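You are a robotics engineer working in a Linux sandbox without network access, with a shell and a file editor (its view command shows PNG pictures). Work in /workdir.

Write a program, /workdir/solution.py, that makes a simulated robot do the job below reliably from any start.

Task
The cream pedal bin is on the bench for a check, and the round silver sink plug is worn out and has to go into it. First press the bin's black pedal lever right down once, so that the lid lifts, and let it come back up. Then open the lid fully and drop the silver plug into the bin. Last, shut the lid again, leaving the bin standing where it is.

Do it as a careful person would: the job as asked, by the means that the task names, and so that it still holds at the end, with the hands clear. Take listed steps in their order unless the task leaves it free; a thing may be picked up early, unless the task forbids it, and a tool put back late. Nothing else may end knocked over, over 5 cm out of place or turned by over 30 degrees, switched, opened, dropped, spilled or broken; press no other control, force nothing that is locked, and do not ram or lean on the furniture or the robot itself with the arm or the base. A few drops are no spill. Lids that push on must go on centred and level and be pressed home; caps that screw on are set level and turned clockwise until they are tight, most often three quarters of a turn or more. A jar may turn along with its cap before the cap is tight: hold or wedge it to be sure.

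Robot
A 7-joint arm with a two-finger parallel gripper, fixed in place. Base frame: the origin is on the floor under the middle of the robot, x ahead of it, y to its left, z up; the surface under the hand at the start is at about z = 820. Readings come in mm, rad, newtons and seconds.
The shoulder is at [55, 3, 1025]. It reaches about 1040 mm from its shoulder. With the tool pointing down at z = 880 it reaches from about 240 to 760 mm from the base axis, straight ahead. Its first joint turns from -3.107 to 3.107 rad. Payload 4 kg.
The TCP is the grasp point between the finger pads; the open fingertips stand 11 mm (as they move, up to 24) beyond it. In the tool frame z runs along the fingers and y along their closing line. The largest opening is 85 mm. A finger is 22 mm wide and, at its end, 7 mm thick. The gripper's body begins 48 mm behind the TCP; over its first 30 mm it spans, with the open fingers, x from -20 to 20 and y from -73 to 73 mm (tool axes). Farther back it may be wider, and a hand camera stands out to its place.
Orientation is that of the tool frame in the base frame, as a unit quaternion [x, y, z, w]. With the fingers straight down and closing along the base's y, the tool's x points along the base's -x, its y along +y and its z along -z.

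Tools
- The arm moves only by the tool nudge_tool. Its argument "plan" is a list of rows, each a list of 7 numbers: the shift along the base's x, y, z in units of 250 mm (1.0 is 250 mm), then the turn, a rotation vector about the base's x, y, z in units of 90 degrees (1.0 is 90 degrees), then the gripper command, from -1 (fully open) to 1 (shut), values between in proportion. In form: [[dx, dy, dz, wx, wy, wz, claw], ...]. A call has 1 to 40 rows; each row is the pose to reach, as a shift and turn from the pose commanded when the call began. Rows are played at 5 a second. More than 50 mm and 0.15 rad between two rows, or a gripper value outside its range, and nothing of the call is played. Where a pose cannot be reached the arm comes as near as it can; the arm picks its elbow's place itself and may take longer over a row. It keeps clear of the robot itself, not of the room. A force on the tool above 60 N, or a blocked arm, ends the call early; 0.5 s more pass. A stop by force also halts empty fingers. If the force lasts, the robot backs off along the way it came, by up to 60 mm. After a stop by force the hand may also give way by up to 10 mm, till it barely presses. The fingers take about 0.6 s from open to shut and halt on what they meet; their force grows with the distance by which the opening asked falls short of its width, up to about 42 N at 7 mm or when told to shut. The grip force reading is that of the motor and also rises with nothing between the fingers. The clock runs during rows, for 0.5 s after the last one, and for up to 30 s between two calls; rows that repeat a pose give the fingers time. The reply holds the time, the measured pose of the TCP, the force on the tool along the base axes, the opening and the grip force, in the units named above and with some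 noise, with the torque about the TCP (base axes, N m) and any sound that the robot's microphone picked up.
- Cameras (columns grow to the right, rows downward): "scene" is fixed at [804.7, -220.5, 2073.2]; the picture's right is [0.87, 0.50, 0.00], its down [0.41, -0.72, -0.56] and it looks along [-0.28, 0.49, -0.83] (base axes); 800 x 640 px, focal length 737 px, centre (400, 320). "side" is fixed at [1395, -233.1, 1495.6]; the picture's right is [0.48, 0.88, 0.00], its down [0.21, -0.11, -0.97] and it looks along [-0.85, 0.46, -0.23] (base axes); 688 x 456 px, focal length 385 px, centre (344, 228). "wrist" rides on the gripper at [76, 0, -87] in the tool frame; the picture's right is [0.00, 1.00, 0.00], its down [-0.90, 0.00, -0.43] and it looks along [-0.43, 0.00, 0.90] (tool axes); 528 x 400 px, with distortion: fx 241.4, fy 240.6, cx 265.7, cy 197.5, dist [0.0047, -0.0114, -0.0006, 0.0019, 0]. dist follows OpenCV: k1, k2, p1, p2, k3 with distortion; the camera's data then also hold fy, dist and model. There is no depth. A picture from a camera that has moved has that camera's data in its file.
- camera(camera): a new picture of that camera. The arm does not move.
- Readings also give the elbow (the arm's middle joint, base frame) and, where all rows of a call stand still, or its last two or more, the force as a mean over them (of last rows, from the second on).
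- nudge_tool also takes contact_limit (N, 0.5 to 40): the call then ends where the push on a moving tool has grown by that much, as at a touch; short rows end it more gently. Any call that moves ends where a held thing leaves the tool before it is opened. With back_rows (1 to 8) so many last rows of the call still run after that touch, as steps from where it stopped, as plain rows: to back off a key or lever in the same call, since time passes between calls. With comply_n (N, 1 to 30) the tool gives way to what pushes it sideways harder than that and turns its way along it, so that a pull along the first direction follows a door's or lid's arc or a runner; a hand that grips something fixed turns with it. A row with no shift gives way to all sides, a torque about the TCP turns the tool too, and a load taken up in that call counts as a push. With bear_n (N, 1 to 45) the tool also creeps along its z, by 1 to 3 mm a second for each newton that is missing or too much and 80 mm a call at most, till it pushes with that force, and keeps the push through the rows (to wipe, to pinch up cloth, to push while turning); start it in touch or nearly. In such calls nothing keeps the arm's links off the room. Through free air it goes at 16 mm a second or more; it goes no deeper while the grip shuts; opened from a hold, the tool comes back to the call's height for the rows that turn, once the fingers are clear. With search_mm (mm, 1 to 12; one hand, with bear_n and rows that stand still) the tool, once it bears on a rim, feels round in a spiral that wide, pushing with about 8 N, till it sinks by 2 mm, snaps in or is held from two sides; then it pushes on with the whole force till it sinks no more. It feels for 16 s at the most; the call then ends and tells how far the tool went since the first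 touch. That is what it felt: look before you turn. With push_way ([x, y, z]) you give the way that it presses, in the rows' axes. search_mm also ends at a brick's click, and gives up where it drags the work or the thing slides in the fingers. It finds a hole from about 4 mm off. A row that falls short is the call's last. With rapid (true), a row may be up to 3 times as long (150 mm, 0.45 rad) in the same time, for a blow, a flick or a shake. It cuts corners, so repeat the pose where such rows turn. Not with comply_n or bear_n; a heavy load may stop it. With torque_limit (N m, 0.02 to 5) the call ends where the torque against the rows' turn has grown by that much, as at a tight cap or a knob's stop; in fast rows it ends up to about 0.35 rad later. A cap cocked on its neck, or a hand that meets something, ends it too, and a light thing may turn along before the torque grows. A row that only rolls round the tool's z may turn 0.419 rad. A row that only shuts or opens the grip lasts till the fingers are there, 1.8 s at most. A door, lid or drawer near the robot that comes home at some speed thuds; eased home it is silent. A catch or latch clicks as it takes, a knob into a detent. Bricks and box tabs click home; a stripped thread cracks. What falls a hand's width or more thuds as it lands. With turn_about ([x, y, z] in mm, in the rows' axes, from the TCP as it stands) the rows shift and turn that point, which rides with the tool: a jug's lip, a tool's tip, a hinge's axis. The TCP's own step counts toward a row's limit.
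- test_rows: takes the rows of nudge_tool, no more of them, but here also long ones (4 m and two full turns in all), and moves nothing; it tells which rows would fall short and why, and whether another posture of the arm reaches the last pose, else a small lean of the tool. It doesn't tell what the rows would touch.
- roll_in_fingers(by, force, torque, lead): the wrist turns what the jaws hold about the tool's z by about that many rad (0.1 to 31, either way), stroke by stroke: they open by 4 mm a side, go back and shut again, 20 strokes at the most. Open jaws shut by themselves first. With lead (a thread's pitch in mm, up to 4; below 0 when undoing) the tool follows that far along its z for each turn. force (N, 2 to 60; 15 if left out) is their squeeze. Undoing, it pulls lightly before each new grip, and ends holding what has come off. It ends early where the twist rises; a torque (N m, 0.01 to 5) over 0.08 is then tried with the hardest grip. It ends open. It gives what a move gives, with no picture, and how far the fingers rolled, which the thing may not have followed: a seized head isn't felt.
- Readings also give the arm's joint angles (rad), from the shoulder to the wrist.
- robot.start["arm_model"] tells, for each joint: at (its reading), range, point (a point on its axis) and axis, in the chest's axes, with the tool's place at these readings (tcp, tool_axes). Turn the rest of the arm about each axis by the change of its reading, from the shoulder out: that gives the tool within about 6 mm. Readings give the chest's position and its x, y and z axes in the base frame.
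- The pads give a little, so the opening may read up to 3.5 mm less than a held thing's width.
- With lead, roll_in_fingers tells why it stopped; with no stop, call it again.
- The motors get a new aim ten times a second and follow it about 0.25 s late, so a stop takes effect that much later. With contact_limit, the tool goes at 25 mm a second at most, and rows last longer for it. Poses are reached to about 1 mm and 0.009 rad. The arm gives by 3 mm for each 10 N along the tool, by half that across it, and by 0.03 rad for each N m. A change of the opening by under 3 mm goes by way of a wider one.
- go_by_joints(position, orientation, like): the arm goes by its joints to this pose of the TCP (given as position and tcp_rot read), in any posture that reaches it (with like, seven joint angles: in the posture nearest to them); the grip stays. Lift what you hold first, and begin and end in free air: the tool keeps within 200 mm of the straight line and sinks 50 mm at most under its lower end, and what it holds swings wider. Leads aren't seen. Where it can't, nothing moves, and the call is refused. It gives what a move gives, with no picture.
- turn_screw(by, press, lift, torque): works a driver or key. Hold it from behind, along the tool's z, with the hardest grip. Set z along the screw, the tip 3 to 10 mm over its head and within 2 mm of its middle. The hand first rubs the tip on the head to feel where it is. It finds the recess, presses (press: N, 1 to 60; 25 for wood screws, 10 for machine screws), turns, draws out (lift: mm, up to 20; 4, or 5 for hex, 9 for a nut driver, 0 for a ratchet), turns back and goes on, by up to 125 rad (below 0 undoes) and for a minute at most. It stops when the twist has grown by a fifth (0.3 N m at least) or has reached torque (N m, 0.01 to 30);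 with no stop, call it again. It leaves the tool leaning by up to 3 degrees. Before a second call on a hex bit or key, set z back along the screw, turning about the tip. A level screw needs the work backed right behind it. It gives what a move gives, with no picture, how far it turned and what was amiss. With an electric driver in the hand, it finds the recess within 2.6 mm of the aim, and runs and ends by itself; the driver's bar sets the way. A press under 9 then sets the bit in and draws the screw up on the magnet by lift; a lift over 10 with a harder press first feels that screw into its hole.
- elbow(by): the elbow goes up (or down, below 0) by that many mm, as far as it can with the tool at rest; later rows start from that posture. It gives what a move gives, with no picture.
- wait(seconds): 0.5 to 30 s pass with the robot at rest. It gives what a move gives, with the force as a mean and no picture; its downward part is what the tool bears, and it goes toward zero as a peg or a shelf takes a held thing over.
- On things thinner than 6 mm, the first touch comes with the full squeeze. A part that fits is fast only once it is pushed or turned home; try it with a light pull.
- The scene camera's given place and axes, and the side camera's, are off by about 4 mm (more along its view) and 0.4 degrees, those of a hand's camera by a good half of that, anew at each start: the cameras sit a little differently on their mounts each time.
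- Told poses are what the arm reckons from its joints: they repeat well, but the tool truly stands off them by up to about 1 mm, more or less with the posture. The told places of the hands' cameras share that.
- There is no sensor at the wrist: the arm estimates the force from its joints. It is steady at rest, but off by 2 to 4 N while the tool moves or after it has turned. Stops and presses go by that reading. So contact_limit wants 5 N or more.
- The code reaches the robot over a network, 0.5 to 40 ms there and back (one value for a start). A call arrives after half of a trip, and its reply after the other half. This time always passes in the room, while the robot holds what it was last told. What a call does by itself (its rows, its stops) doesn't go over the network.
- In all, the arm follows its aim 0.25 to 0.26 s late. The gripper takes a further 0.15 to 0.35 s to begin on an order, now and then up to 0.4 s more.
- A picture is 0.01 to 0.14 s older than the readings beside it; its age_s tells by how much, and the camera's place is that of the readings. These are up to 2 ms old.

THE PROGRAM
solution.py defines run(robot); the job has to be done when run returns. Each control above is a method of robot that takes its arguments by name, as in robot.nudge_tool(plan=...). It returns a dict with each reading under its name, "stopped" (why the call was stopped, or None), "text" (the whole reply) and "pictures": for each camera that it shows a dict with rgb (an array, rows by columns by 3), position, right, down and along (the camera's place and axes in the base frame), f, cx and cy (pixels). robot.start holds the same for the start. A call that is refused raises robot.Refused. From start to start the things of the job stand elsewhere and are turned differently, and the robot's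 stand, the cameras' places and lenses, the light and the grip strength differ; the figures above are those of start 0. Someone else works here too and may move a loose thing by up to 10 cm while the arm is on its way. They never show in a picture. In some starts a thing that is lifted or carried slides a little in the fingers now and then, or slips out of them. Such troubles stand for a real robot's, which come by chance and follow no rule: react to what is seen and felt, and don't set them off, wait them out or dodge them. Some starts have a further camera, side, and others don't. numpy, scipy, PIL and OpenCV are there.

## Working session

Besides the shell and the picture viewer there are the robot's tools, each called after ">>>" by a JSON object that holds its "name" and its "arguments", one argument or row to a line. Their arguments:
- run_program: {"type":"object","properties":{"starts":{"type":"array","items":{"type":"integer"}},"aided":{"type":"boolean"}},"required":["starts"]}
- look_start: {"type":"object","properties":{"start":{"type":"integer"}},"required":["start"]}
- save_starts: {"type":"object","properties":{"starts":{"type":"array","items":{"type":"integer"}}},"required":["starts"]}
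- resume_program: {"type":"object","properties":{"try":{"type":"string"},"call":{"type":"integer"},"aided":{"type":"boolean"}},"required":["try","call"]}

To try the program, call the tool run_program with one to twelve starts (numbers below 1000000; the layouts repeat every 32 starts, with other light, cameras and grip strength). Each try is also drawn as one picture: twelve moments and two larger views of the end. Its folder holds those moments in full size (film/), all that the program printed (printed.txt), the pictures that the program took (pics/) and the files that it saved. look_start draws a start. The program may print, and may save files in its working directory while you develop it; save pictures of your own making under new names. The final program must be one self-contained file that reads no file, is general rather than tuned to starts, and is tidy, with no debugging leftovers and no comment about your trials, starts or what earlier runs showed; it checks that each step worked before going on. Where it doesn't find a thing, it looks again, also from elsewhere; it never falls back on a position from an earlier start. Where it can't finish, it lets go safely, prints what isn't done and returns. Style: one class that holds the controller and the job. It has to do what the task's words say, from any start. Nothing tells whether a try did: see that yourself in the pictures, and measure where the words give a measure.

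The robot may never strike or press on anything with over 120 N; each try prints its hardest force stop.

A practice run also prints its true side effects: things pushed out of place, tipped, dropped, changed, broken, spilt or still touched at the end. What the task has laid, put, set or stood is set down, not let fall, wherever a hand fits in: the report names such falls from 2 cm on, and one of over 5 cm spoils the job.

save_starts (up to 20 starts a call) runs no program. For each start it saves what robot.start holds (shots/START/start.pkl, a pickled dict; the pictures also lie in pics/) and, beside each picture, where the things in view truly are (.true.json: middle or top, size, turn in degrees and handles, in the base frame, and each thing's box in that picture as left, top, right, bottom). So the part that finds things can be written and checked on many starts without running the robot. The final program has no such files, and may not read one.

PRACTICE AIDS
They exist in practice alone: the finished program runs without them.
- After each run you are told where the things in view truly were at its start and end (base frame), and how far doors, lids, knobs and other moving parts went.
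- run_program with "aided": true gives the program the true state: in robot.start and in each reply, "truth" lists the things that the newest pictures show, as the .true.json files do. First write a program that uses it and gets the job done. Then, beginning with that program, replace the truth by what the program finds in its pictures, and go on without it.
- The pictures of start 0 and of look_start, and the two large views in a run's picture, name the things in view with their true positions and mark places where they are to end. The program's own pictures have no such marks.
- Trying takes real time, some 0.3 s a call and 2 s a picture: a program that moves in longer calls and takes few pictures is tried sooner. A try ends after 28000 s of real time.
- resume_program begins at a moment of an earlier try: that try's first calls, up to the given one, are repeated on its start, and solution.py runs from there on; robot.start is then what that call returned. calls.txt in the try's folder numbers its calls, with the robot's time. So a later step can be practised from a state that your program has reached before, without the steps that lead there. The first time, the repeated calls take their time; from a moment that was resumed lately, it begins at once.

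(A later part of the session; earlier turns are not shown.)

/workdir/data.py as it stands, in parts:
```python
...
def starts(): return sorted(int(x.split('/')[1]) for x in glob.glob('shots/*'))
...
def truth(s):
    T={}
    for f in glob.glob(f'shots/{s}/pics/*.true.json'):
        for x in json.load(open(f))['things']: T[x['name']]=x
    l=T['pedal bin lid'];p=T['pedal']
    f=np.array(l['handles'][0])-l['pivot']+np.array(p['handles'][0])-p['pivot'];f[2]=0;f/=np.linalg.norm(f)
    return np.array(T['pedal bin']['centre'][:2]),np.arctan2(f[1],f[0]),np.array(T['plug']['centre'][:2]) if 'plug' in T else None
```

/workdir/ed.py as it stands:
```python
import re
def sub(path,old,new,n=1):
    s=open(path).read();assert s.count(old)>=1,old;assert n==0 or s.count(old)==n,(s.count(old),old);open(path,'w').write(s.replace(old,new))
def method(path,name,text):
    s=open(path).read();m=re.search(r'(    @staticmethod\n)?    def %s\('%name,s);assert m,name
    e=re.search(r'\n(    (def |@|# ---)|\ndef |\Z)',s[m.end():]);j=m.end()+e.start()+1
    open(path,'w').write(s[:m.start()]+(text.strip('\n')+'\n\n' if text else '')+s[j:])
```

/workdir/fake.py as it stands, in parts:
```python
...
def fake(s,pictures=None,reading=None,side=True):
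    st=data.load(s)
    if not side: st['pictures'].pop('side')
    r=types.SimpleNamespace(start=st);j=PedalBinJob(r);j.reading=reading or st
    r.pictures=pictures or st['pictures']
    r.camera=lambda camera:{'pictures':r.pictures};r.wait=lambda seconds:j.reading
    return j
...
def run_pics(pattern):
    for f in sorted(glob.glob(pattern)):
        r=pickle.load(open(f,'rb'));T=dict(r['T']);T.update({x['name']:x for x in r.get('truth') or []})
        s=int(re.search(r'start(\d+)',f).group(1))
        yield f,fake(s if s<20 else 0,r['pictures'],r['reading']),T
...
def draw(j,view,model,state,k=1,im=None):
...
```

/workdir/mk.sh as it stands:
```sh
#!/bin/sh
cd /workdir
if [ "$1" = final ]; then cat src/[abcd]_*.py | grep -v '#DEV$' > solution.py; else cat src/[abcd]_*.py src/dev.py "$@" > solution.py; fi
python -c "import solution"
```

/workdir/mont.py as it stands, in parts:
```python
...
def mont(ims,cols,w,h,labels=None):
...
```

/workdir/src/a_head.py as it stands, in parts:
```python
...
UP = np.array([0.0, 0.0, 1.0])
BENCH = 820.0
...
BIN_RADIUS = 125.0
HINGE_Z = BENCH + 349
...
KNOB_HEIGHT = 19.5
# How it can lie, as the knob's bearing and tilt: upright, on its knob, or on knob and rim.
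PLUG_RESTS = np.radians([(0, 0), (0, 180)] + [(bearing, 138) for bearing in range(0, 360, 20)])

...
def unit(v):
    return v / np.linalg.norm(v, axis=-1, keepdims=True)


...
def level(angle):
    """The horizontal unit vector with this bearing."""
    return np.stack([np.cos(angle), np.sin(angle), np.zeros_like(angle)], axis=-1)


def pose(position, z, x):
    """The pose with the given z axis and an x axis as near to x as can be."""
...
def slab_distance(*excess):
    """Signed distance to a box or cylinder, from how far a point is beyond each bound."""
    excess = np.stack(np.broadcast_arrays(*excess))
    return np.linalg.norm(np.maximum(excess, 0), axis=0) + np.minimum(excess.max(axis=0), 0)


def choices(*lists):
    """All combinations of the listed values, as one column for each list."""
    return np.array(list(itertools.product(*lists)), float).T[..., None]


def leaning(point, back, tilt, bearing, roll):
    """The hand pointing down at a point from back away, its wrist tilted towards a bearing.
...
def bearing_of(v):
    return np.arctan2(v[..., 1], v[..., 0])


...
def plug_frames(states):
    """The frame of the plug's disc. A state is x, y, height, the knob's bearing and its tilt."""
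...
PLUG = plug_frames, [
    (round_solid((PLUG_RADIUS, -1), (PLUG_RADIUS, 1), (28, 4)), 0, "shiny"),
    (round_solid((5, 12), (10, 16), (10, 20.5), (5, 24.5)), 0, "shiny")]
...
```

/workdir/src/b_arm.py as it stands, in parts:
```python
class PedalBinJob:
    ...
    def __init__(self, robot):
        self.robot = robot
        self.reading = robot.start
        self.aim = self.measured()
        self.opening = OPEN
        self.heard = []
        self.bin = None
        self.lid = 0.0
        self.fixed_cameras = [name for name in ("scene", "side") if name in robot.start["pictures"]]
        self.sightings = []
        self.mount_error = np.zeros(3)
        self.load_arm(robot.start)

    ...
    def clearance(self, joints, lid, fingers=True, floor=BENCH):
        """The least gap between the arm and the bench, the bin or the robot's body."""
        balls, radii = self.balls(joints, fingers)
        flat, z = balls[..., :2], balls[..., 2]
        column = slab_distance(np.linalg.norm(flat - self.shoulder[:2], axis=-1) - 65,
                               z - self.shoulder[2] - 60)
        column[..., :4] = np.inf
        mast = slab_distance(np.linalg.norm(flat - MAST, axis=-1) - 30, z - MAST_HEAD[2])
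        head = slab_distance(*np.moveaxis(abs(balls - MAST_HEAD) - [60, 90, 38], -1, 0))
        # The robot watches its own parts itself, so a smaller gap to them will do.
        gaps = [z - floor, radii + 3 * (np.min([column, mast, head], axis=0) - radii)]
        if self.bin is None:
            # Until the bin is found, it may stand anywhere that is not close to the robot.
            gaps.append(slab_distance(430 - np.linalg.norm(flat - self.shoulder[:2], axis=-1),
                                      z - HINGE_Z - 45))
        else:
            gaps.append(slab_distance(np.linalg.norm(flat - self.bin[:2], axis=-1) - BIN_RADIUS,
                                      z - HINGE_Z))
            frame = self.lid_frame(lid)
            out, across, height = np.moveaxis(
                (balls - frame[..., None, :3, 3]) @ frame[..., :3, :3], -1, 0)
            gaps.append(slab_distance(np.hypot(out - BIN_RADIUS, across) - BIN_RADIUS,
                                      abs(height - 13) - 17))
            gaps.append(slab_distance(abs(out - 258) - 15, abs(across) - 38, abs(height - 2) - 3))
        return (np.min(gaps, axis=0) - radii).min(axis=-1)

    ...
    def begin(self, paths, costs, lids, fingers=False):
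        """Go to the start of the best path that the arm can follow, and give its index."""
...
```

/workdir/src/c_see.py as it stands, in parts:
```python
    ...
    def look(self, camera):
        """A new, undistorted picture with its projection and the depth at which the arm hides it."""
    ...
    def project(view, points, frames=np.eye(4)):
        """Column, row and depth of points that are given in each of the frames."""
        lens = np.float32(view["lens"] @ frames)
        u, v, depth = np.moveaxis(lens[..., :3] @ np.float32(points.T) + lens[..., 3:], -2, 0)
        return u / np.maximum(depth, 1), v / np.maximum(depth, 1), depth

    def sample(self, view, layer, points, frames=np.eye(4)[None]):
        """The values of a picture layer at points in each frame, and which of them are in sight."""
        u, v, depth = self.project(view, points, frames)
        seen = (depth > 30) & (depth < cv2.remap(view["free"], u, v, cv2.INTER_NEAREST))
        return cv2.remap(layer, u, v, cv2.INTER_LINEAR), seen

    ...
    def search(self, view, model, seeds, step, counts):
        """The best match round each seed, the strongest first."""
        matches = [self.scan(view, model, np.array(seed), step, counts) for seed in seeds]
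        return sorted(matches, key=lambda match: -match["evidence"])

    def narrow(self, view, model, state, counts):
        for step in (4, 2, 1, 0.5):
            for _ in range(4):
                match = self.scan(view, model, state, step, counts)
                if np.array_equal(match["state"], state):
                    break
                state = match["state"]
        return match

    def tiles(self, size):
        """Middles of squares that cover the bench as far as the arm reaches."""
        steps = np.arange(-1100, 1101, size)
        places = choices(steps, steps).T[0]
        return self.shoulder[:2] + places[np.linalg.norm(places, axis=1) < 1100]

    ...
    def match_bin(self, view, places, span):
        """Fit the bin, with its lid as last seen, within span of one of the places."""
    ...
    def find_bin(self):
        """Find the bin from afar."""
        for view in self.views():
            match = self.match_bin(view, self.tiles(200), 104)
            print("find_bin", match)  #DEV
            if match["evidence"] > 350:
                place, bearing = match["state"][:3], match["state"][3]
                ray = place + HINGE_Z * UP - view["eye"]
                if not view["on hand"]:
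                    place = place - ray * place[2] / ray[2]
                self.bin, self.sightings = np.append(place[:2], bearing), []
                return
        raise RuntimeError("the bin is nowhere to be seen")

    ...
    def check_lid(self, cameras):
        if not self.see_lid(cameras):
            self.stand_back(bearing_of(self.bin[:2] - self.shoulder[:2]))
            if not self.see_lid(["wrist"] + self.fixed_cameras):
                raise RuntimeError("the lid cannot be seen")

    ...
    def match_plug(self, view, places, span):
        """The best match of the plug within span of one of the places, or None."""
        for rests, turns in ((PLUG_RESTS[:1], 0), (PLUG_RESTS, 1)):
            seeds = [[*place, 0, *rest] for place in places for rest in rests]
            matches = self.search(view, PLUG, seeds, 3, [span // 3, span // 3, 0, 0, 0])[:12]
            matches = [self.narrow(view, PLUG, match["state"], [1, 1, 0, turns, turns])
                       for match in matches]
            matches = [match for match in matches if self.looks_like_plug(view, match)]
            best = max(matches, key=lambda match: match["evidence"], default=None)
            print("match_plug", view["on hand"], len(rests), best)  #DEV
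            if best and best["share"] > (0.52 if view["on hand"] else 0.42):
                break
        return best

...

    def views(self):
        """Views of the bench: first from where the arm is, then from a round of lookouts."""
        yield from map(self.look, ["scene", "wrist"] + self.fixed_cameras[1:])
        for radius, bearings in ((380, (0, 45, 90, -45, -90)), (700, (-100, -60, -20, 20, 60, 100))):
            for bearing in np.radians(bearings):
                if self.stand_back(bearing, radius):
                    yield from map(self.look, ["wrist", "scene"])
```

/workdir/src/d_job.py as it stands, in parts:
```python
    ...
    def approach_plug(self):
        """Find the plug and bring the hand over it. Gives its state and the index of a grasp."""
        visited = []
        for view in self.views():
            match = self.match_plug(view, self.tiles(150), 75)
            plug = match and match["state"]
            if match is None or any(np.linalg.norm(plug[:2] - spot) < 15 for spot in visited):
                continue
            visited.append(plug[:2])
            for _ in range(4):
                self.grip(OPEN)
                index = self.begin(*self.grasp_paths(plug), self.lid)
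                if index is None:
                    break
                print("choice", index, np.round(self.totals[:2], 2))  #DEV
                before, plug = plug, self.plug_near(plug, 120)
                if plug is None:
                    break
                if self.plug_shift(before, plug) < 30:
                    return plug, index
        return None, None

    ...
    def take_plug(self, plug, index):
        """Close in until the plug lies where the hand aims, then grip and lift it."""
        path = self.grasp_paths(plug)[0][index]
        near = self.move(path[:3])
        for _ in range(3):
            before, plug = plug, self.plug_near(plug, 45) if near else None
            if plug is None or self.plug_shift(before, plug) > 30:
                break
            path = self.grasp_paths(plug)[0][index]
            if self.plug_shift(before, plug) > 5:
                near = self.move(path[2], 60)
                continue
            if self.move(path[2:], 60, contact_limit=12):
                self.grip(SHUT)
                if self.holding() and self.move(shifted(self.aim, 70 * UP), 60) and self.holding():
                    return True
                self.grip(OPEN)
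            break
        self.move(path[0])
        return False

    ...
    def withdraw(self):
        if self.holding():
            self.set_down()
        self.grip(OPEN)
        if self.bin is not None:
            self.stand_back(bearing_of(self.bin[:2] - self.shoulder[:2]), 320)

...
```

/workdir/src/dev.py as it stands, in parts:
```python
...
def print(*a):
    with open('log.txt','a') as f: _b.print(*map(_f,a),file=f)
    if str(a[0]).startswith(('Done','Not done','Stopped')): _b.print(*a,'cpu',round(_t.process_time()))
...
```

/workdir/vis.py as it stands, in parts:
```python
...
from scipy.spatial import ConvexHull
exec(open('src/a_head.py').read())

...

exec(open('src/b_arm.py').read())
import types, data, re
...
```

```bash
cd /workdir && python - <<'EOF'
from ed import *
sub('src/b_arm.py','''            gaps.append(slab_distance(np.linalg.norm(flat - self.bin[:2], axis=-1) - BIN_RADIUS,
                                      z - HINGE_Z))
''','''            outside = np.linalg.norm(flat - self.bin[:2], axis=-1) - BIN_RADIUS
            gaps.append(slab_distance(outside, z - HINGE_Z + 80))
            gaps.append(slab_distance(abs(outside + 4) - 4, z - HINGE_Z))
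''')
C='src/c_see.py'
method(C,'looks_like_plug','')
method(C,'match_plug','''
    def silver_spots(self, view, centre, span):
        """Places within span of centre where something silver lies on the plain green bench."""
        steps = np.arange(-span, span + 1, 12)
        grid = choices(steps, steps, [0]).T[0]
        places = grid[np.linalg.norm(grid, axis=1) <= span] + [*centre[:2], BENCH + 10]
        ring = level(np.linspace(0, 2 * np.pi, 16, endpoint=False))
        colours, seen = self.sample(view, np.log(view["rgb"] + 0.05),
                                    np.vstack([18 * ring, 56 * ring]), pose(places, UP, level(0.0)))
        whole = seen.reshape(-1, 2, 16).mean(axis=2).min(axis=1) > 0.4
        if not whole.any():
            return []
        colours = np.where(seen[..., None], colours, np.nan)[whole].reshape(-1, 2, 16, 3)
        disc, ground = np.moveaxis(np.nanmedian(colours, axis=2), 1, 0)
        uneven = (abs(colours[:, 1] - ground[:, None]).max(axis=2) > 0.2).mean(axis=1)
        red, _, blue = disc.T - disc[:, 1]
        lead = red - ground[:, 0] + ground[:, 1]
        silver = ((disc[:, 1] > -1) & (abs(red - 0.13) < 0.21) & (abs(blue - 0.05) < 0.15)
                  & (lead > 0.015) & (uneven < 0.45))
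        spots = []
        for place in places[whole][silver][np.argsort((0.1 * uneven - lead)[silver]), :2]:
            if len(spots) < 12 and all(np.linalg.norm(place - spot) > 30 for spot in spots):
                spots.append(place)
        return spots

    def match_plug(self, view, spots, least):
        """The plug's state near one of the spots, or None if the evidence is less than asked."""
        upright = [[*spot, 0, 0, 0] for spot in spots]
        overturned = [[*spot, 0, *rest] for spot in spots for rest in OVERTURNED]
        best, state = least, None
        for seeds, turns in ((upright, 0), (overturned, 1)):
            for match in self.search(view, PLUG, seeds, 3, [14, 14, 0, 0, 0])[:3]:
                match = self.narrow(view, PLUG, match["state"], [1, 1, 0, turns, turns])
                print("match_plug", match) if match["evidence"] > 35 else 0  #DEV
                if match["evidence"] - 15 * turns > best:
                    best, state = match["evidence"] - 15 * turns, match["state"]
        self.best = best  #DEV
        return state
''')
method(C,'plug_near','''
    def plug_near(self, plug):
        """The plug's state as the hand's camera sees it from near by, or None."""
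        view = self.look("wrist")
        return self.match_plug(view, [plug[:2]] + self.silver_spots(view, plug, 180), 60)
''')
sub('src/a_head.py','''# How it can lie, as the knob's bearing and tilt: upright, on its knob, or on knob and rim.
PLUG_RESTS = np.radians([(0, 0), (0, 180)]''','''# How it can lie after a fall, as the knob's bearing and tilt: on its knob, or on knob and rim.
OVERTURNED = np.radians([(0, 180)]''')
J='src/d_job.py'
sub(J,'''            match = self.match_plug(view, self.tiles(150), 75)
            plug = match and match["state"]
            if match is None or''','''            plug = self.match_plug(view, self.silver_spots(view, self.shoulder, 1020), 42)
            if plug is None or''')
sub(J,'self.plug_near(plug, 120)','self.plug_near(plug)')
sub(J,'self.plug_near(plug, 45)','self.plug_near(plug)')
method(C,'tiles','')
sub(C,'''        for view in self.views():
            match = self.match_bin(view, self.tiles(200), 104)
''','''        grid = choices(range(-1000, 1001, 200), range(-1000, 1001, 200)).T[0]
        places = self.shoulder[:2] + grid[np.linalg.norm(grid, axis=1) < 1100]
        for view in self.views():
            match = self.match_bin(view, places, 104)
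''')
EOF
cat > t8.py <<'EOF'
from fake import *
import fake as F
F.print=lambda *a:None
from mont import mont
def items():
    for s in data.starts():
        j=fake(s)
        for cam in('scene','side','wrist'): yield 's%d'%s,cam,j,data.truth(s)[2]
    for s in(0,9):
        for f,j,T in run_pics(f'runs/010_start{s}/p*.pkl'):
            if 'views' in f or 'near' in f: yield f[14:20],list(j.robot.pictures)[0],j,data.truth(s)[2]
R={};ims=[];lab=[];t=time.time();n=0
for name,cam,j,p in items():
    v=j.look(cam);sp=j.silver_spots(v,j.shoulder,1020);st=j.match_plug(v,sp,25);n+=1
    vis=j.sample(v,v['rgb'],np.r_[p,825][None])[1].all()
    k='none' if st is None else 'ok' if np.linalg.norm(st[:2]-p)<25 and st[4]==0 else 'top' if np.linalg.norm(st[:2]-p)<60 else 'BAD'
    if k!='none' or vis: R.setdefault((cam,k),[]).append(round(j.best))
    if k!='ok' and (vis or k=='BAD'):
        q=st if st is not None else np.r_[p,0,0,0]
        u,w,_=j.project(v,q[None,:3]+820*UP);im=draw(j,v,PLUG,q,2);x,y=max(int(u[0]*2)-80,0),max(int(w[0]*2)-80,0);ims.append(im[y:y+160,x:x+160]);lab.append('%s %s %d'%(name,k[0],j.best))
for k in sorted(R):print(k,sorted(R[k]))
print((time.time()-t)/n)
cv2.imwrite('v/a.png',mont(ims[:48],12,160,160,lab))
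EOF
time python t8.py
```

```text
('scene', 'BAD') [25, 32, 33, 35, 37, 37, 39, 40, 40, 41, 41, 42, 43, 44, 46, 46, 47, 48, 54, 57]
('scene', 'none') [25, 25, 25, 25, 25, 25, 25, 25, 25, 25, 25, 25, 25, 25, 25, 25, 25, 25]
('scene', 'ok') [60, 63, 77, 80, 81, 81, 81, 85, 98]
('scene', 'top') [65]
('side', 'BAD') [30, 33, 35, 37, 45, 48, 49, 49, 50, 51, 52, 59]
('side', 'ok') [31, 32, 32, 33, 33, 34, 36, 40, 40, 42, 45, 45, 50, 62, 67, 69]
('wrist', 'BAD') [27, 27, 28, 28, 28, 29, 33, 36, 45, 46, 48, 49, 50, 50, 55, 60, 61, 62]
('wrist', 'none') [25, 25]
('wrist', 'ok') [48, 49, 50, 52, 54, 56, 58, 61, 63, 70, 74, 74, 76, 76, 77, 77, 78, 79, 80, 83, 83, 83, 84, 85, 87, 99, 101, 104, 105, 107, 108, 111, 112, 114, 114, 114, 114, 115, 115, 115, 116, 117, 117, 118, 118, 119, 119, 121, 123, 124, 124, 124, 124, 125, 129, 131]
0.944633254897123
real	2m48.016s
user	2m48.982s
sys	0m1.338s
```

View /workdir/v/a.png

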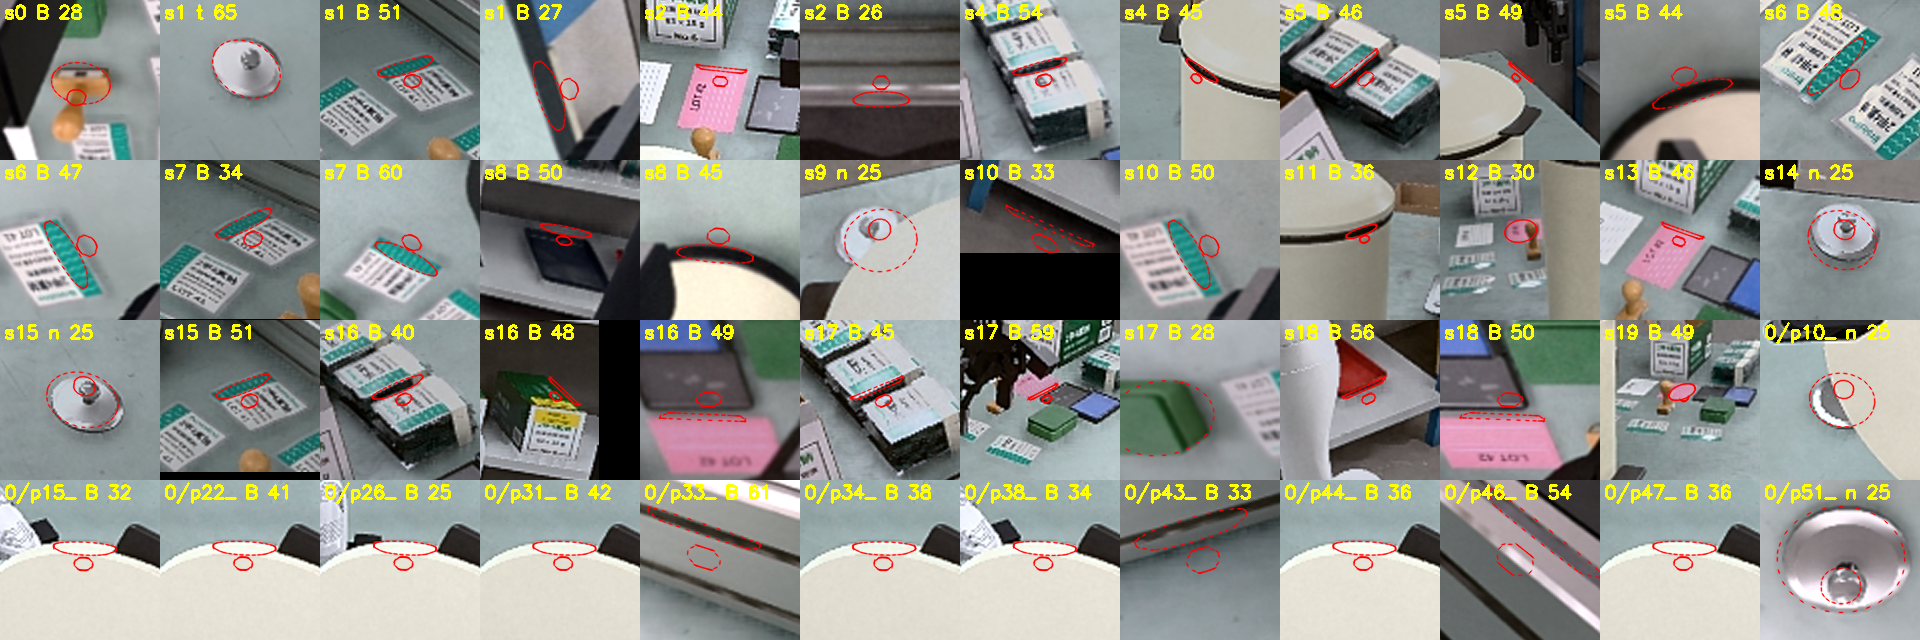

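```bash
cd /workdir && python - <<'EOF'
from ed import *
C='src/c_see.py'
method(C,'silver_spots','''
    def silveriness(self, view, places):
        """How much each place looks like silver on the plain green bench; 0 if not at all."""
        ring = level(np.linspace(0, 2 * np.pi, 16, endpoint=False))
        colours, seen = self.sample(view, np.log(view["rgb"] + 0.05),
                                    np.vstack([18 * ring, 56 * ring]), pose(places, UP, level(0.0)))
        whole = seen.reshape(-1, 2, 16).mean(axis=2).min(axis=1) > 0.4
        colours[~seen & whole[:, None]] = np.nan
        disc, ground = np.nanmedian(colours[:, :16], axis=1), np.nanmedian(colours[:, 16:], axis=1)
        uneven = (abs(colours[:, 16:] - ground[:, None]).max(axis=2) > 0.2).mean(axis=1)
        (red, _, blue), (ground_red, _, _) = disc.T - disc[:, 1], ground.T - ground[:, 1]
        silver = (disc[:, 1] > -1) & (abs(red - 0.1) < 0.18) & (abs(blue - 0.05) < 0.15)
        green = (ground[:, 1] > -0.7) & (ground_red < 0.03) & (ground_red < red - 0.015)
        return whole * silver * green * np.maximum(0.45 - uneven, 0) * np.minimum(red - ground_red, 0.06)

    def silver_spots(self, view, centre, span):
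        """The most silvery places within span of centre."""
        steps = np.arange(-span, span + 1, 12)
        grid = choices(steps, steps, [0]).T[0]
        places = grid[np.linalg.norm(grid, axis=1) <= span] + [*centre[:2], BENCH + 10]
        scores, spots = self.silveriness(view, places), []
        while scores.max() > 0 and len(spots) < 8:
            near = np.linalg.norm(places - places[np.argmax(scores)], axis=1) < 55
            spots.append(np.average(places[near, :2], axis=0, weights=scores[near]))
            scores[near] = 0
        return spots
''')
method(C,'match_plug','''
    def match_plug(self, view, spots, least):
        """The plug's state near one of the spots, or None if the evidence is less than asked."""
        def faces_camera(state):
            disc = plug_frames(np.array(state))[0]
            return abs(disc[:3, 2] @ unit(disc[:3, 3] - view["eye"])) > 0.4

        best, found = least, None
        for rests, turns in (([(0, 0)], 0), (OVERTURNED, 1)):
            seeds = filter(faces_camera, ([*spot, 0, *rest] for spot in spots for rest in rests))
            for match in self.search(view, PLUG, seeds, 3, [12, 12, 0, 0, 0])[:3]:
                match = self.narrow(view, PLUG, match["state"], [1, 1, 0, turns, turns])
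                state, evidence = match["state"], match["evidence"] - 20 * turns
                print("match_plug", match) if match["evidence"] > 35 else 0  #DEV
                if (evidence > best and faces_camera(state)
                        and self.silveriness(view, plug_frames(state[None])[0][:, :3, 3])[0] > 0):
                    best, found = evidence, state
        self.best = best  #DEV
        return found
''')
EOF
time python t8.py
```

```text
('scene', 'none') [25, 25, 25, 25, 25, 25, 25, 25, 25, 25, 25, 25, 25, 25, 25, 25, 25, 25, 25, 25, 25, 25, 25, 25, 25, 25]
('scene', 'ok') [35, 58, 58, 60, 63, 68, 72, 74, 74, 75, 77, 77, 79, 79, 81, 81, 81, 85, 98, 114]
('side', 'BAD') [38]
('side', 'none') [25, 25, 25]
('side', 'ok') [31, 32, 32, 33, 33, 35, 36, 40, 40, 42, 44, 45, 45, 48, 50, 52, 56, 62, 63, 66, 67, 68, 86, 87]
('wrist', 'ok') [48, 49, 50, 52, 54, 56, 58, 61, 63, 70, 71, 74, 75, 75, 76, 76, 77, 79, 80, 80, 81, 82, 83, 83, 84, 85, 88, 94, 99, 101, 103, 104, 105, 106, 110, 110, 111, 112, 113, 113, 114, 114, 114, 115, 115, 116, 116, 116, 117, 118, 118, 119, 119, 120, 121, 123, 123, 123, 125, 125, 126, 127, 127]
0.5558006157309322
real	1m38.882s
user	1m39.903s
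sys	0m1.473s
```

View /workdir/v/a.png

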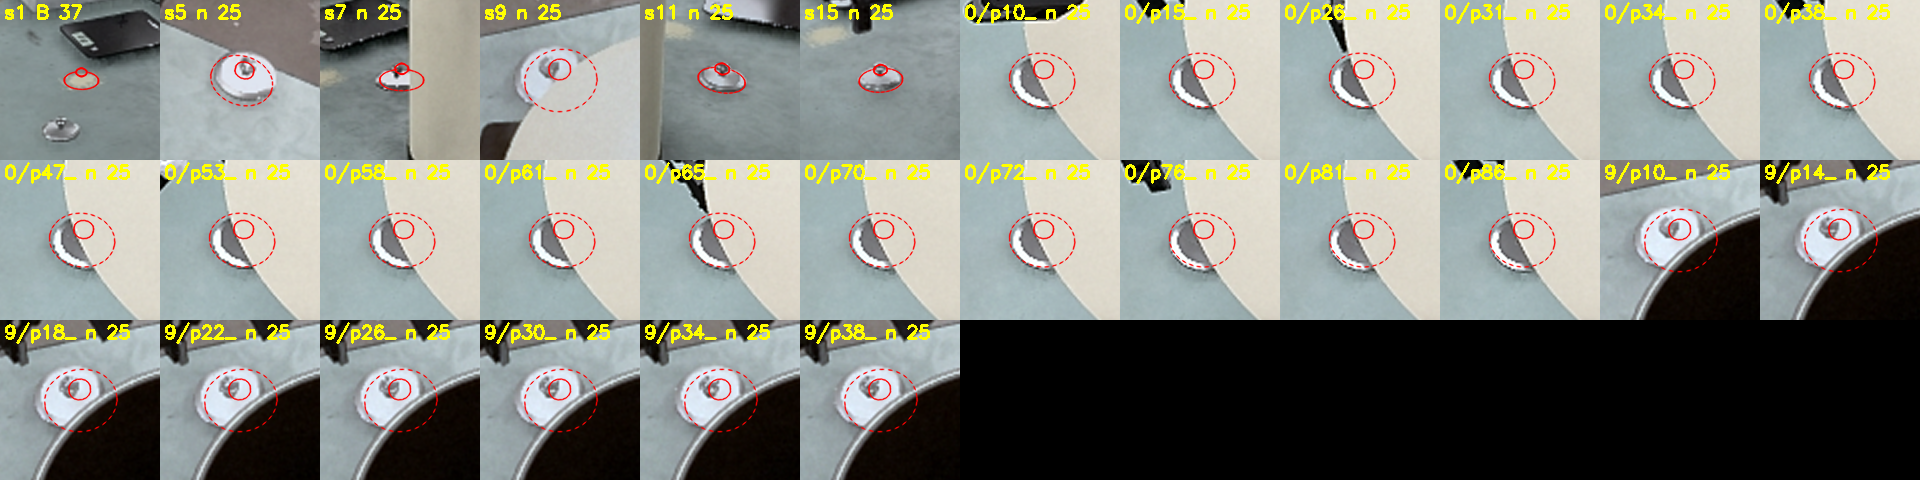

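```bash
cd /workdir && python - <<'EOF'
from ed import *
C='src/c_see.py'
sub(C,'''                state, evidence = match["state"], match["evidence"] - 20 * turns
                print("match_plug", match) if match["evidence"] > 35 else 0  #DEV
                if (evidence > best and faces_camera(state)
                        and self.silveriness(view, plug_frames(state[None])[0][:, :3, 3])[0] > 0):
''','''                state = match["state"]
                silver = self.silveriness(view, plug_frames(state[None])[0][:, :3, 3])[0] > 0
                evidence = match["evidence"] - 20 * turns - 35 * (not silver)
                print("match_plug", match, silver) if evidence > 30 else 0  #DEV
                if evidence > best and faces_camera(state):
''')
sub(C,'self.silver_spots(view, plug, 180), 60)','self.silver_spots(view, plug, 180), 50)')
sub(C,'''    def plug_near(''','''    def plug_afar(self, view):
        return self.match_plug(view, self.silver_spots(view, self.shoulder, 1020), 42)

    def plug_near(''')
sub(C,'''                self.bin, self.sightings = np.append(place[:2], bearing), []
''','''                self.bin, self.sightings = np.append(place[:2], bearing), []
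                self.plug = self.plug_afar(view)
''')
sub(C,'"""Find the bin from afar."""','"""Find the bin from afar, and note the plug before the open lid can hide it."""')
sub('src/b_arm.py','''        self.lid = 0.0
''','''        self.lid = 0.0
        self.plug = None
''')
J='src/d_job.py'
sub(J,'''        visited = []
        for view in self.views():
            plug = self.match_plug(view, self.silver_spots(view, self.shoulder, 1020), 42)
''','''        noted, self.plug, visited = self.plug, None, []
        for plug in itertools.chain([noted], map(self.plug_afar, self.views())):
''')
EOF
sh mk.sh
```

```text
(no output)
```

>>> {"name": "run_program", "arguments": {
  "starts": [9]
}}

```text
start 9: the program ran to its end; ended at 192 s after 97 calls; force stops 0; side effects: none; picture: runs/011_start9/film.png
truly, at the start (base frame, mm): pedal middle [671.0, 41.0, 859.0], turned to -0.0 degrees (shut 0.0, open 6.0); pedal bin lid middle [728.0, 179.0, 1183.0], turned to -0.0 degrees (shut 0.0, open 94.0); plug middle [393.0, 136.0, 833.0], turned 30.0 degrees; pedal bin middle [728.0, 180.0, 992.0], turned -22.0 degrees; spares drawer middle [512.0, 168.0, 701.0], slid to 0.0 (shut 0.0, open 340.0)
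truly, at the end (base frame, mm): pedal middle [671.0, 41.0, 859.0], turned to -0.0 degrees (shut 0.0, open 6.0); pedal bin lid middle [728.0, 179.0, 1183.0], turned to -0.0 degrees (shut 0.0, open 94.0); plug middle [721.0, 180.0, 857.0], turned 43.0 degrees; pedal bin middle [728.0, 180.0, 992.0], turned -22.0 degrees
truly, parts that move: pedal turns from 0 (shut) to 6 (open) degrees: -0 at the start, -0 to 6.5 on the way, -0 at the end; pedal bin lid turns from 0 (shut) to 94 (open) degrees: -0 at the start, -0 to 94 on the way, -0 at the end; spares drawer slides from 0 (shut) to 340 (open) mm: 0 at the start, 0 to 0 on the way, 0 at the end; tool drawer slides from 0 (shut) to 340 (open) mm: 0 at the start, 0 to 0 on the way, 0 at the end
Done. cpu 25
```

```bash
cd /workdir; cat > lg.sh <<'EOF'
#!/bin/sh
sed 's/q \[[^]]*\]//' $1/log.txt | cut -c1-200 | grep -v "^   .* w [0-9.]* *$" | grep -v "^pic"
EOF
sh lg.sh runs/011_start9
```

```text
find_bin ev 704 len 1802 share 0.59 [725.8, 171.2, 4.6, -112.6, 0.0]
match_plug ev 35 len 261 share 0.33 [389.8, 128.6, 0.0, 0.0, 0.0] True
route [79.9 39.5 39.5  5.7]
choice 66 [1.18 1.23]
check_bin ev 349 len 654 share 0.73 [731.9, 181.9, -1.5, -112.6, 0.0]
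   30.1 [669.5, 32.1, 861.1] F [-2.12, 0.01, 8.65] w 0.0   click  
tread 0.21773378568047974
see_lid scene 431 ev 535 len 1555 share 0.54 [717.2, 177.0, -22.8, -113.5, 69.9]
see_lid side 405 ev 1066 len 2287 share 0.67 [724.6, 181.0, 3.3, -112.9, 68.8]
see_lid scene 512 ev 681 len 1791 share 0.58 [726.1, 171.2, 5.5, -112.6, -0.1]
see_lid side 461 ev 1160 len 2122 share 0.75 [724.6, 179.8, 3.9, -112.9, 0.1]
route [38.8 38.8 64.6  3.5]
choice 599 [0.93 0.98]
check_bin ev 533 len 1016 share 0.74 [723.9, 185.4, 4.5, -110.3, 0.0]
see_lid wrist 156 ev 188 len 357 share 0.73 [729.8, 185.6, -1.5, -111.9, 93.1]
see_lid scene 329 ev 610 len 1950 share 0.51 [716.5, 177.4, -25.5, -112.2, 95.6]
match_plug ev 33 len 199 share 0.37 [377.4, 146.5, 0.0, 0.0, 0.0] True
route [ 30.8  30.8 174.3   4.4]
match_plug ev 78 len 274 share 0.48 [390.5, 136.7, 0.0, 0.0, 0.0] True
match_plug ev 79 len 207 share 0.58 [393.5, 130.7, 0.0, 0.0, 170.9] True
match_plug ev 81 len 206 share 0.59 [394.5, 130.2, 0.0, 111.6, 140.5] True
match_plug ev 76 len 205 share 0.57 [393.5, 130.7, 0.0, 138.3, 140.5] True
route [174.2  44.   44.    2. ]
choice 0 [0.4 0.4]
match_plug ev 116 len 273 share 0.62 [391.2, 134.5, 0.0, 0.0, 0.0] True
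match_plug ev 118 len 273 share 0.63 [391.5, 134.7, 0.0, 0.0, 0.0] True
match_plug ev 71 len 202 share 0.55 [402.7, 137.5, 0.0, 214.9, 136.5] True
match_plug ev 71 len 202 share 0.55 [402.5, 137.7, 0.0, 216.6, 136.5] True
match_plug ev 75 len 204 share 0.57 [402.5, 139.2, 0.0, 234.1, 142.0] True
match_plug ev 74 len 178 share 0.61 [394.7, 56.8, 0.0, 0.0, 0.0] True
match_plug ev 64 len 261 share 0.44 [388.6, 48.9, 0.0, 0.0, 0.0] True
match_plug ev 63 len 194 share 0.52 [402.6, 49.4, 0.0, 6.7, 175.5] True
match_plug ev 51 len 207 share 0.44 [411.6, 51.4, 0.0, 207.6, 132.9] True
route [43.8 43.8 44.   1.8]
choice 0 [0.52 0.54]
match_plug ev 119 len 274 share 0.63 [394.6, 57.9, 0.0, 0.0, 0.0] True
match_plug ev 119 len 274 share 0.63 [394.9, 57.8, 0.0, 0.0, 0.0] True
match_plug ev 76 len 203 share 0.57 [404.6, 56.4, 0.0, 196.6, 139.0] True
match_plug ev 77 len 203 share 0.57 [404.4, 56.3, 0.0, 195.8, 139.0] True
match_plug ev 67 len 203 share 0.53 [404.6, 58.4, 0.0, 154.9, 139.0] True
match_plug ev 110 len 268 share 0.61 [394.9, 57.8, 0.0, 0.0, 0.0] True
match_plug ev 112 len 268 share 0.62 [395.1, 57.8, 0.0, 0.0, 0.0] True
carry 85 440 [2.27 2.54]
   141.3 [710.0, 178.3, 1178.1] F [0.57, -0.04, 0.49] w 46.0   thud  
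inside 2348 [array([0.2 , 0.42, 1.21, 2.53]), np.int64(4016)]
route [84.6 20.3 20.3  3.5]
choice 1804 [1.9  1.91]
check_bin ev 480 len 1078 share 0.64 [728.8, 181.1, 0.0, -112.9, 94.0]
see_lid wrist 301 ev 375 len 790 share 0.67 [728.8, 181.3, 0.0, -111.5, 0.0]
see_lid scene 555 ev 707 len 1824 share 0.59 [724.8, 172.3, 0.0, -112.6, 1.3]
route [ 26.1  26.1 172.5   4. ]
Done.
```

View /workdir/runs/011_start9/film.png

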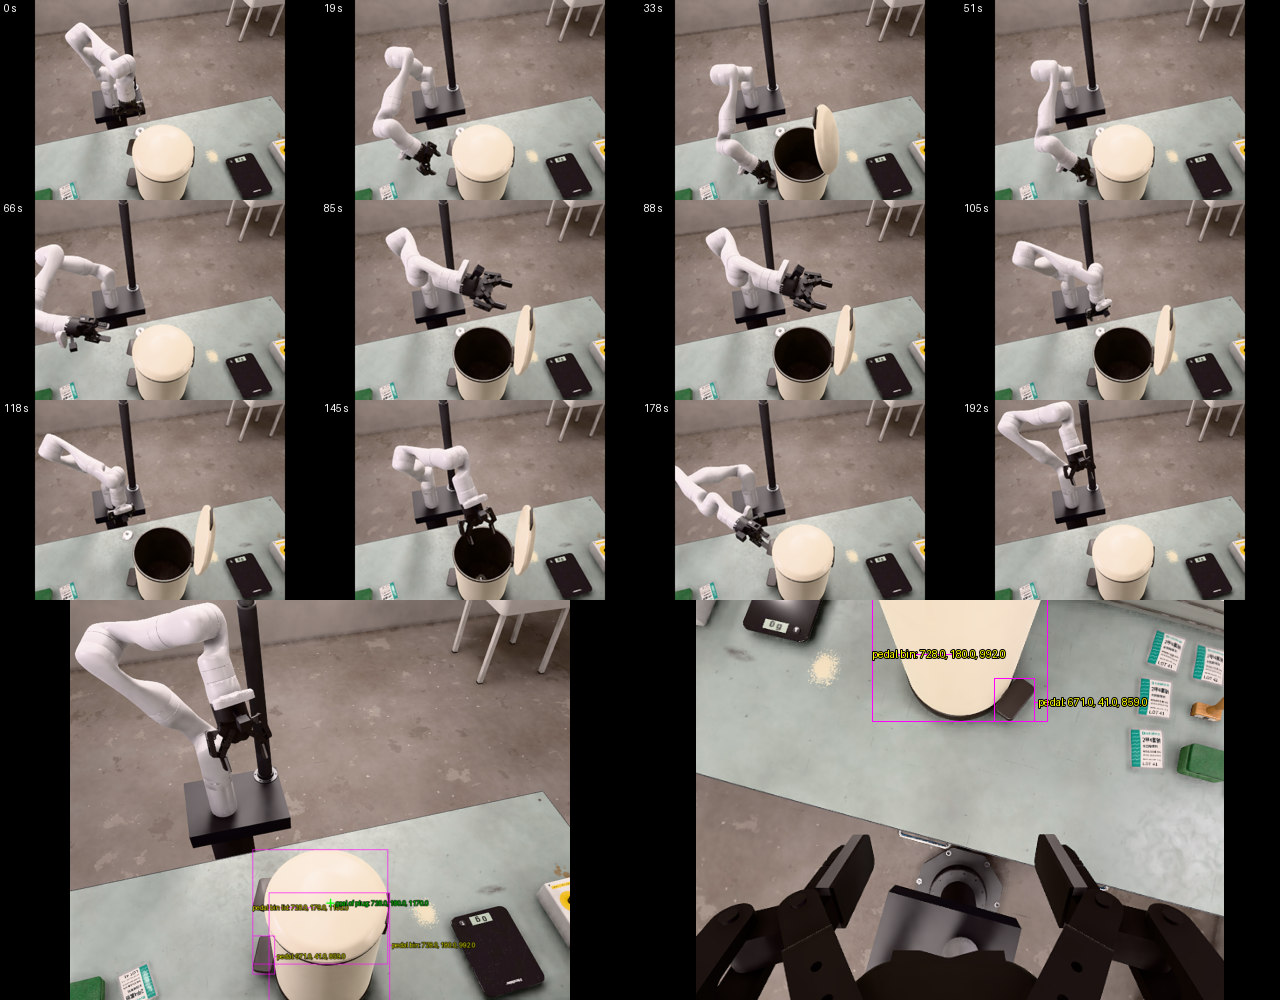

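```bash
cd /workdir && python - <<'EOF'
from ed import *
C='src/c_see.py'
method(C,'stand_back','''
    def go_to_lookout(self, bearing, radius, tilt):
        """Raise the hand at about this radius from the robot, tilted outwards by so many degrees."""
        out, height, lean, turn = choices([0, -80, 80, -160], [1250, 1330, 1410, 1490],
                                          [0, -0.25, 0.25], [0, -0.25, 0.25])
        spots = self.shoulder * [1, 1, 0] + (radius + out) * level(bearing + turn[:, 0]) + height * UP
        paths = leaning(spots[:, None], 0, np.radians(tilt) + lean, bearing + turn + np.pi, 0)
        costs = abs(out) / 100 + height / 300 + 3 * abs(lean) + 3 * abs(turn)
        return self.begin(paths, costs[:, 0], self.lid, fingers=True) is not None

    def stand_back(self):
        self.go_to_lookout(bearing_of(self.bin[:2] - self.shoulder[:2]), 340, 60)
''')
method(C,'views','''
    def views(self):
        """Views of the bench: first from where the arm is, then from rounds of lookouts."""
        yield from map(self.look, ["scene", "wrist"] + self.fixed_cameras[1:])
        for radius, tilt, bearings in ((380, 35, (0, 50, -50, -100, 100)), (340, 60, (70, 0, -70)),
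                                       (700, 35, (-100, -60, -20, 20, 60, 100))):
            for bearing in np.radians(bearings):
                if self.go_to_lookout(bearing, radius, tilt):
                    yield from map(self.look, ["wrist", "scene"])
''')
sub(C,'self.stand_back(bearing_of(self.bin[:2] - self.shoulder[:2]))','self.stand_back()')
sub('src/d_job.py','self.stand_back(bearing_of(self.bin[:2] - self.shoulder[:2]), 320)','self.stand_back()')
EOF
sh mk.sh
```

```text
(no output)
```

>>> {"name": "run_program", "arguments": {
  "starts": [32,43,38,40,42,44]
}}

```text
start 32: the program ran to its end; ended at 173 s after 89 calls; force stops 0; side effects: none; picture: runs/012_start32/film.png
truly, at the start (base frame, mm): pedal middle [663.0, 73.0, 859.0], turned to -0.0 degrees (shut 0.0, open 6.0); pedal bin lid middle [681.0, 221.0, 1183.0], turned to -0.0 degrees (shut 0.0, open 94.0); plug middle [502.0, 639.0, 833.0], turned -146.0 degrees; pedal bin middle [681.0, 222.0, 992.0], turned -7.0 degrees; weed killer sachet middle [655.0, -109.0, 823.0], turned 13.0 degrees; sponge middle [650.0, -234.0, 836.0]
truly, at the end (base frame, mm): pedal middle [663.0, 73.0, 859.0], turned to -0.0 degrees (shut 0.0, open 6.0); pedal bin lid middle [681.0, 221.0, 1183.0], turned to -0.0 degrees (shut 0.0, open 94.0); plug middle [675.0, 219.0, 857.0], turned -156.0 degrees; pedal bin middle [681.0, 222.0, 992.0], turned -7.0 degrees
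truly, parts that move: pedal turns from 0 (shut) to 6 (open) degrees: -0 at the start, -0 to 6.5 on the way, -0 at the end; pedal bin lid turns from 0 (shut) to 94 (open) degrees: -0 at the start, -0 to 94 on the way, -0 at the end; spares drawer slides from 0 (shut) to 340 (open) mm: 0 at the start, 0 to 0 on the way, 0 at the end; tool drawer slides from 0 (shut) to 340 (open) mm: 0 at the start, 0 to 0 on the way, 0 at the end; check scale tare button slides from 0 (shut) to 2 (open) mm: -0 at the start, -0 to -0 on the way, -0 at the end; emergency stop slides from 0 (shut) to 8 (open) mm: 0 at the start, 0 to 0 on the way, 0 at the end; belt stop button slides from 0 (shut) to 4 (open) mm: -0 at the start, -0 to -0 on the way, -0 at the end; count reset button slides from 0 (shut) to 4 (open) mm: -0 at the start, -0 to -0 on the way, -0 at the end
Done. cpu 22

start 43: the program ran to its end; ended at 227 s after 116 calls; force stops 0; side effects: none; picture: runs/012_start43/film.png
truly, at the start (base frame, mm): pedal middle [588.0, 277.0, 859.0], turned to -0.0 degrees (shut 0.0, open 6.0); pedal bin lid middle [542.0, 419.0, 1183.0], turned to -0.0 degrees (shut 0.0, open 94.0); plug middle [482.0, 717.0, 833.0], turned -162.0 degrees; pedal bin middle [542.0, 420.0, 992.0], turned 18.0 degrees
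truly, at the end (base frame, mm): pedal middle [588.0, 277.0, 859.0], turned to -0.0 degrees (shut 0.0, open 6.0); pedal bin lid middle [542.0, 419.0, 1183.0], turned to -0.0 degrees (shut 0.0, open 94.0); plug middle [539.0, 419.0, 857.0], turned -105.0 degrees; pedal bin middle [542.0, 420.0, 992.0], turned 18.0 degrees
truly, parts that move: pedal turns from 0 (shut) to 6 (open) degrees: -0 at the start, -0 to 6.5 on the way, -0 at the end; pedal bin lid turns from 0 (shut) to 94 (open) degrees: -0 at the start, -0 to 94 on the way, -0 at the end; tool drawer slides from 0 (shut) to 340 (open) mm: 0 at the start, 0 to 0 on the way, 0 at the end; spares drawer slides from 0 (shut) to 340 (open) mm: 0 at the start, 0 to 0 on the way, 0 at the end; check scale tare button slides from 0 (shut) to 2 (open) mm: -0 at the start, -0 to -0 on the way, -0 at the end; emergency stop slides from 0 (shut) to 8 (open) mm: 0 at the start, 0 to 0 on the way, 0 at the end
Done. cpu 25

start 38: the program ran to its end; ended at 176 s after 88 calls; force stops 0; side effects: none; picture: runs/012_start38/film.png
truly, at the start (base frame, mm): pedal middle [625.0, -12.0, 859.0], turned to -0.0 degrees (shut 0.0, open 6.0); pedal bin lid middle [763.0, -69.0, 1183.0], turned to -0.0 degrees (shut 0.0, open 94.0); plug middle [376.0, 269.0, 833.0], turned -33.0 degrees; pedal bin middle [764.0, -69.0, 992.0], turned -112.0 degrees
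truly, at the end (base frame, mm): pedal middle [625.0, -12.0, 859.0], turned to -0.0 degrees (shut 0.0, open 6.0); pedal bin lid middle [763.0, -69.0, 1183.0], turned to -0.0 degrees (shut 0.0, open 94.0); plug middle [764.0, -69.0, 857.0], turned -81.0 degrees; pedal bin middle [764.0, -69.0, 992.0], turned -112.0 degrees
truly, parts that move: pedal turns from 0 (shut) to 6 (open) degrees: -0 at the start, -0 to 6.5 on the way, -0 at the end; pedal bin lid turns from 0 (shut) to 94 (open) degrees: -0 at the start, -0 to 94 on the way, -0 at the end; spares drawer slides from 0 (shut) to 340 (open) mm: 0 at the start, 0 to 0 on the way, 0 at the end
Done. cpu 23

start 40: the program ran to its end; ended at 174 s after 77 calls; force stops 0; side effects: none; picture: runs/012_start40/film.png
truly, at the start (base frame, mm): pedal middle [651.0, -22.0, 859.0], turned to -0.0 degrees (shut 0.0, open 6.0); pedal bin lid middle [683.0, -168.0, 1183.0], turned to -0.0 degrees (shut 0.0, open 94.0); plug middle [666.0, 222.0, 833.0], turned 176.0 degrees; pedal bin middle [683.0, -169.0, 992.0], turned -168.0 degrees
truly, at the end (base frame, mm): pedal middle [651.0, -22.0, 859.0], turned to -0.0 degrees (shut 0.0, open 6.0); pedal bin lid middle [683.0, -168.0, 1183.0], turned to -0.0 degrees (shut 0.0, open 94.0); plug middle [677.0, -166.0, 857.0], turned 132.0 degrees; pedal bin middle [683.0, -169.0, 992.0], turned -168.0 degrees
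truly, parts that move: pedal turns from 0 (shut) to 6 (open) degrees: -0 at the start, -0 to 6.5 on the way, -0 at the end; pedal bin lid turns from 0 (shut) to 94 (open) degrees: -0 at the start, -0 to 94 on the way, -0 at the end; check scale tare button slides from 0 (shut) to 2 (open) mm: -0 at the start, -0 to -0 on the way, -0 at the end; spares drawer slides from 0 (shut) to 340 (open) mm: 0 at the start, 0 to 0 on the way, 0 at the end; emergency stop slides from 0 (shut) to 8 (open) mm: 0 at the start, 0 to 0 on the way, 0 at the end
Done. cpu 26

start 42: the program ran to its end; ended at 162 s after 76 calls; force stops 0; side effects: none; picture: runs/012_start42/film.png
truly, at the start (base frame, mm): pedal middle [639.0, -98.0, 859.0], turned to -0.0 degrees (shut 0.0, open 6.0); pedal bin lid middle [743.0, 8.0, 1183.0], turned to -0.0 degrees (shut 0.0, open 94.0); plug middle [417.0, 380.0, 833.0], turned -116.0 degrees; pedal bin middle [744.0, 9.0, 992.0], turned -44.0 degrees
truly, at the end (base frame, mm): pedal middle [639.0, -98.0, 859.0], turned to -0.0 degrees (shut 0.0, open 6.0); pedal bin lid middle [743.0, 8.0, 1183.0], turned to -0.0 degrees (shut 0.0, open 94.0); plug middle [742.0, 12.0, 857.0], turned -164.0 degrees; pedal bin middle [744.0, 9.0, 992.0], turned -44.0 degrees
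truly, parts that move: pedal turns from 0 (shut) to 6 (open) degrees: -0 at the start, -0 to 6.5 on the way, -0 at the end; pedal bin lid turns from 0 (shut) to 94 (open) degrees: -0 at the start, -0 to 94 on the way, -0 at the end; tool drawer slides from 0 (shut) to 340 (open) mm: 0 at the start, 0 to 0 on the way, 0 at the end
Done. cpu 22

start 44: the program ran to its end; ended at 163 s after 77 calls; force stops 0; side effects: none; picture: runs/012_start44/film.png
truly, at the start (base frame, mm): pedal middle [621.0, -169.0, 859.0], turned to -0.0 degrees (shut 0.0, open 6.0); pedal bin lid middle [652.0, -315.0, 1183.0], turned to -0.0 degrees (shut 0.0, open 94.0); plug middle [788.0, 119.0, 833.0], turned -163.0 degrees; pedal bin middle [653.0, -316.0, 992.0], turned -168.0 degrees
truly, at the end (base frame, mm): pedal middle [622.0, -169.0, 859.0], turned to -0.0 degrees (shut 0.0, open 6.0); pedal bin lid middle [652.0, -315.0, 1183.0], turned to -0.0 degrees (shut 0.0, open 94.0); plug middle [651.0, -314.0, 857.0], turned 143.0 degrees; pedal bin middle [653.0, -316.0, 992.0], turned -168.0 degrees
truly, parts that move: pedal turns from 0 (shut) to 6 (open) degrees: -0 at the start, -0 to 6.5 on the way, -0 at the end; pedal bin lid turns from 0 (shut) to 94 (open) degrees: -0 at the start, -0 to 94 on the way, -0 at the end; spares drawer slides from 0 (shut) to 340 (open) mm: 0 at the start, 0 to 0 on the way, 0 at the end; tool drawer slides from 0 (shut) to 340 (open) mm: 0 at the start, 0 to 0 on the way, 0 at the end; check scale tare button slides from 0 (shut) to 2 (open) mm: -0 at the start, -0 to -0 on the way, -0 at the end
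Done. cpu 20
```

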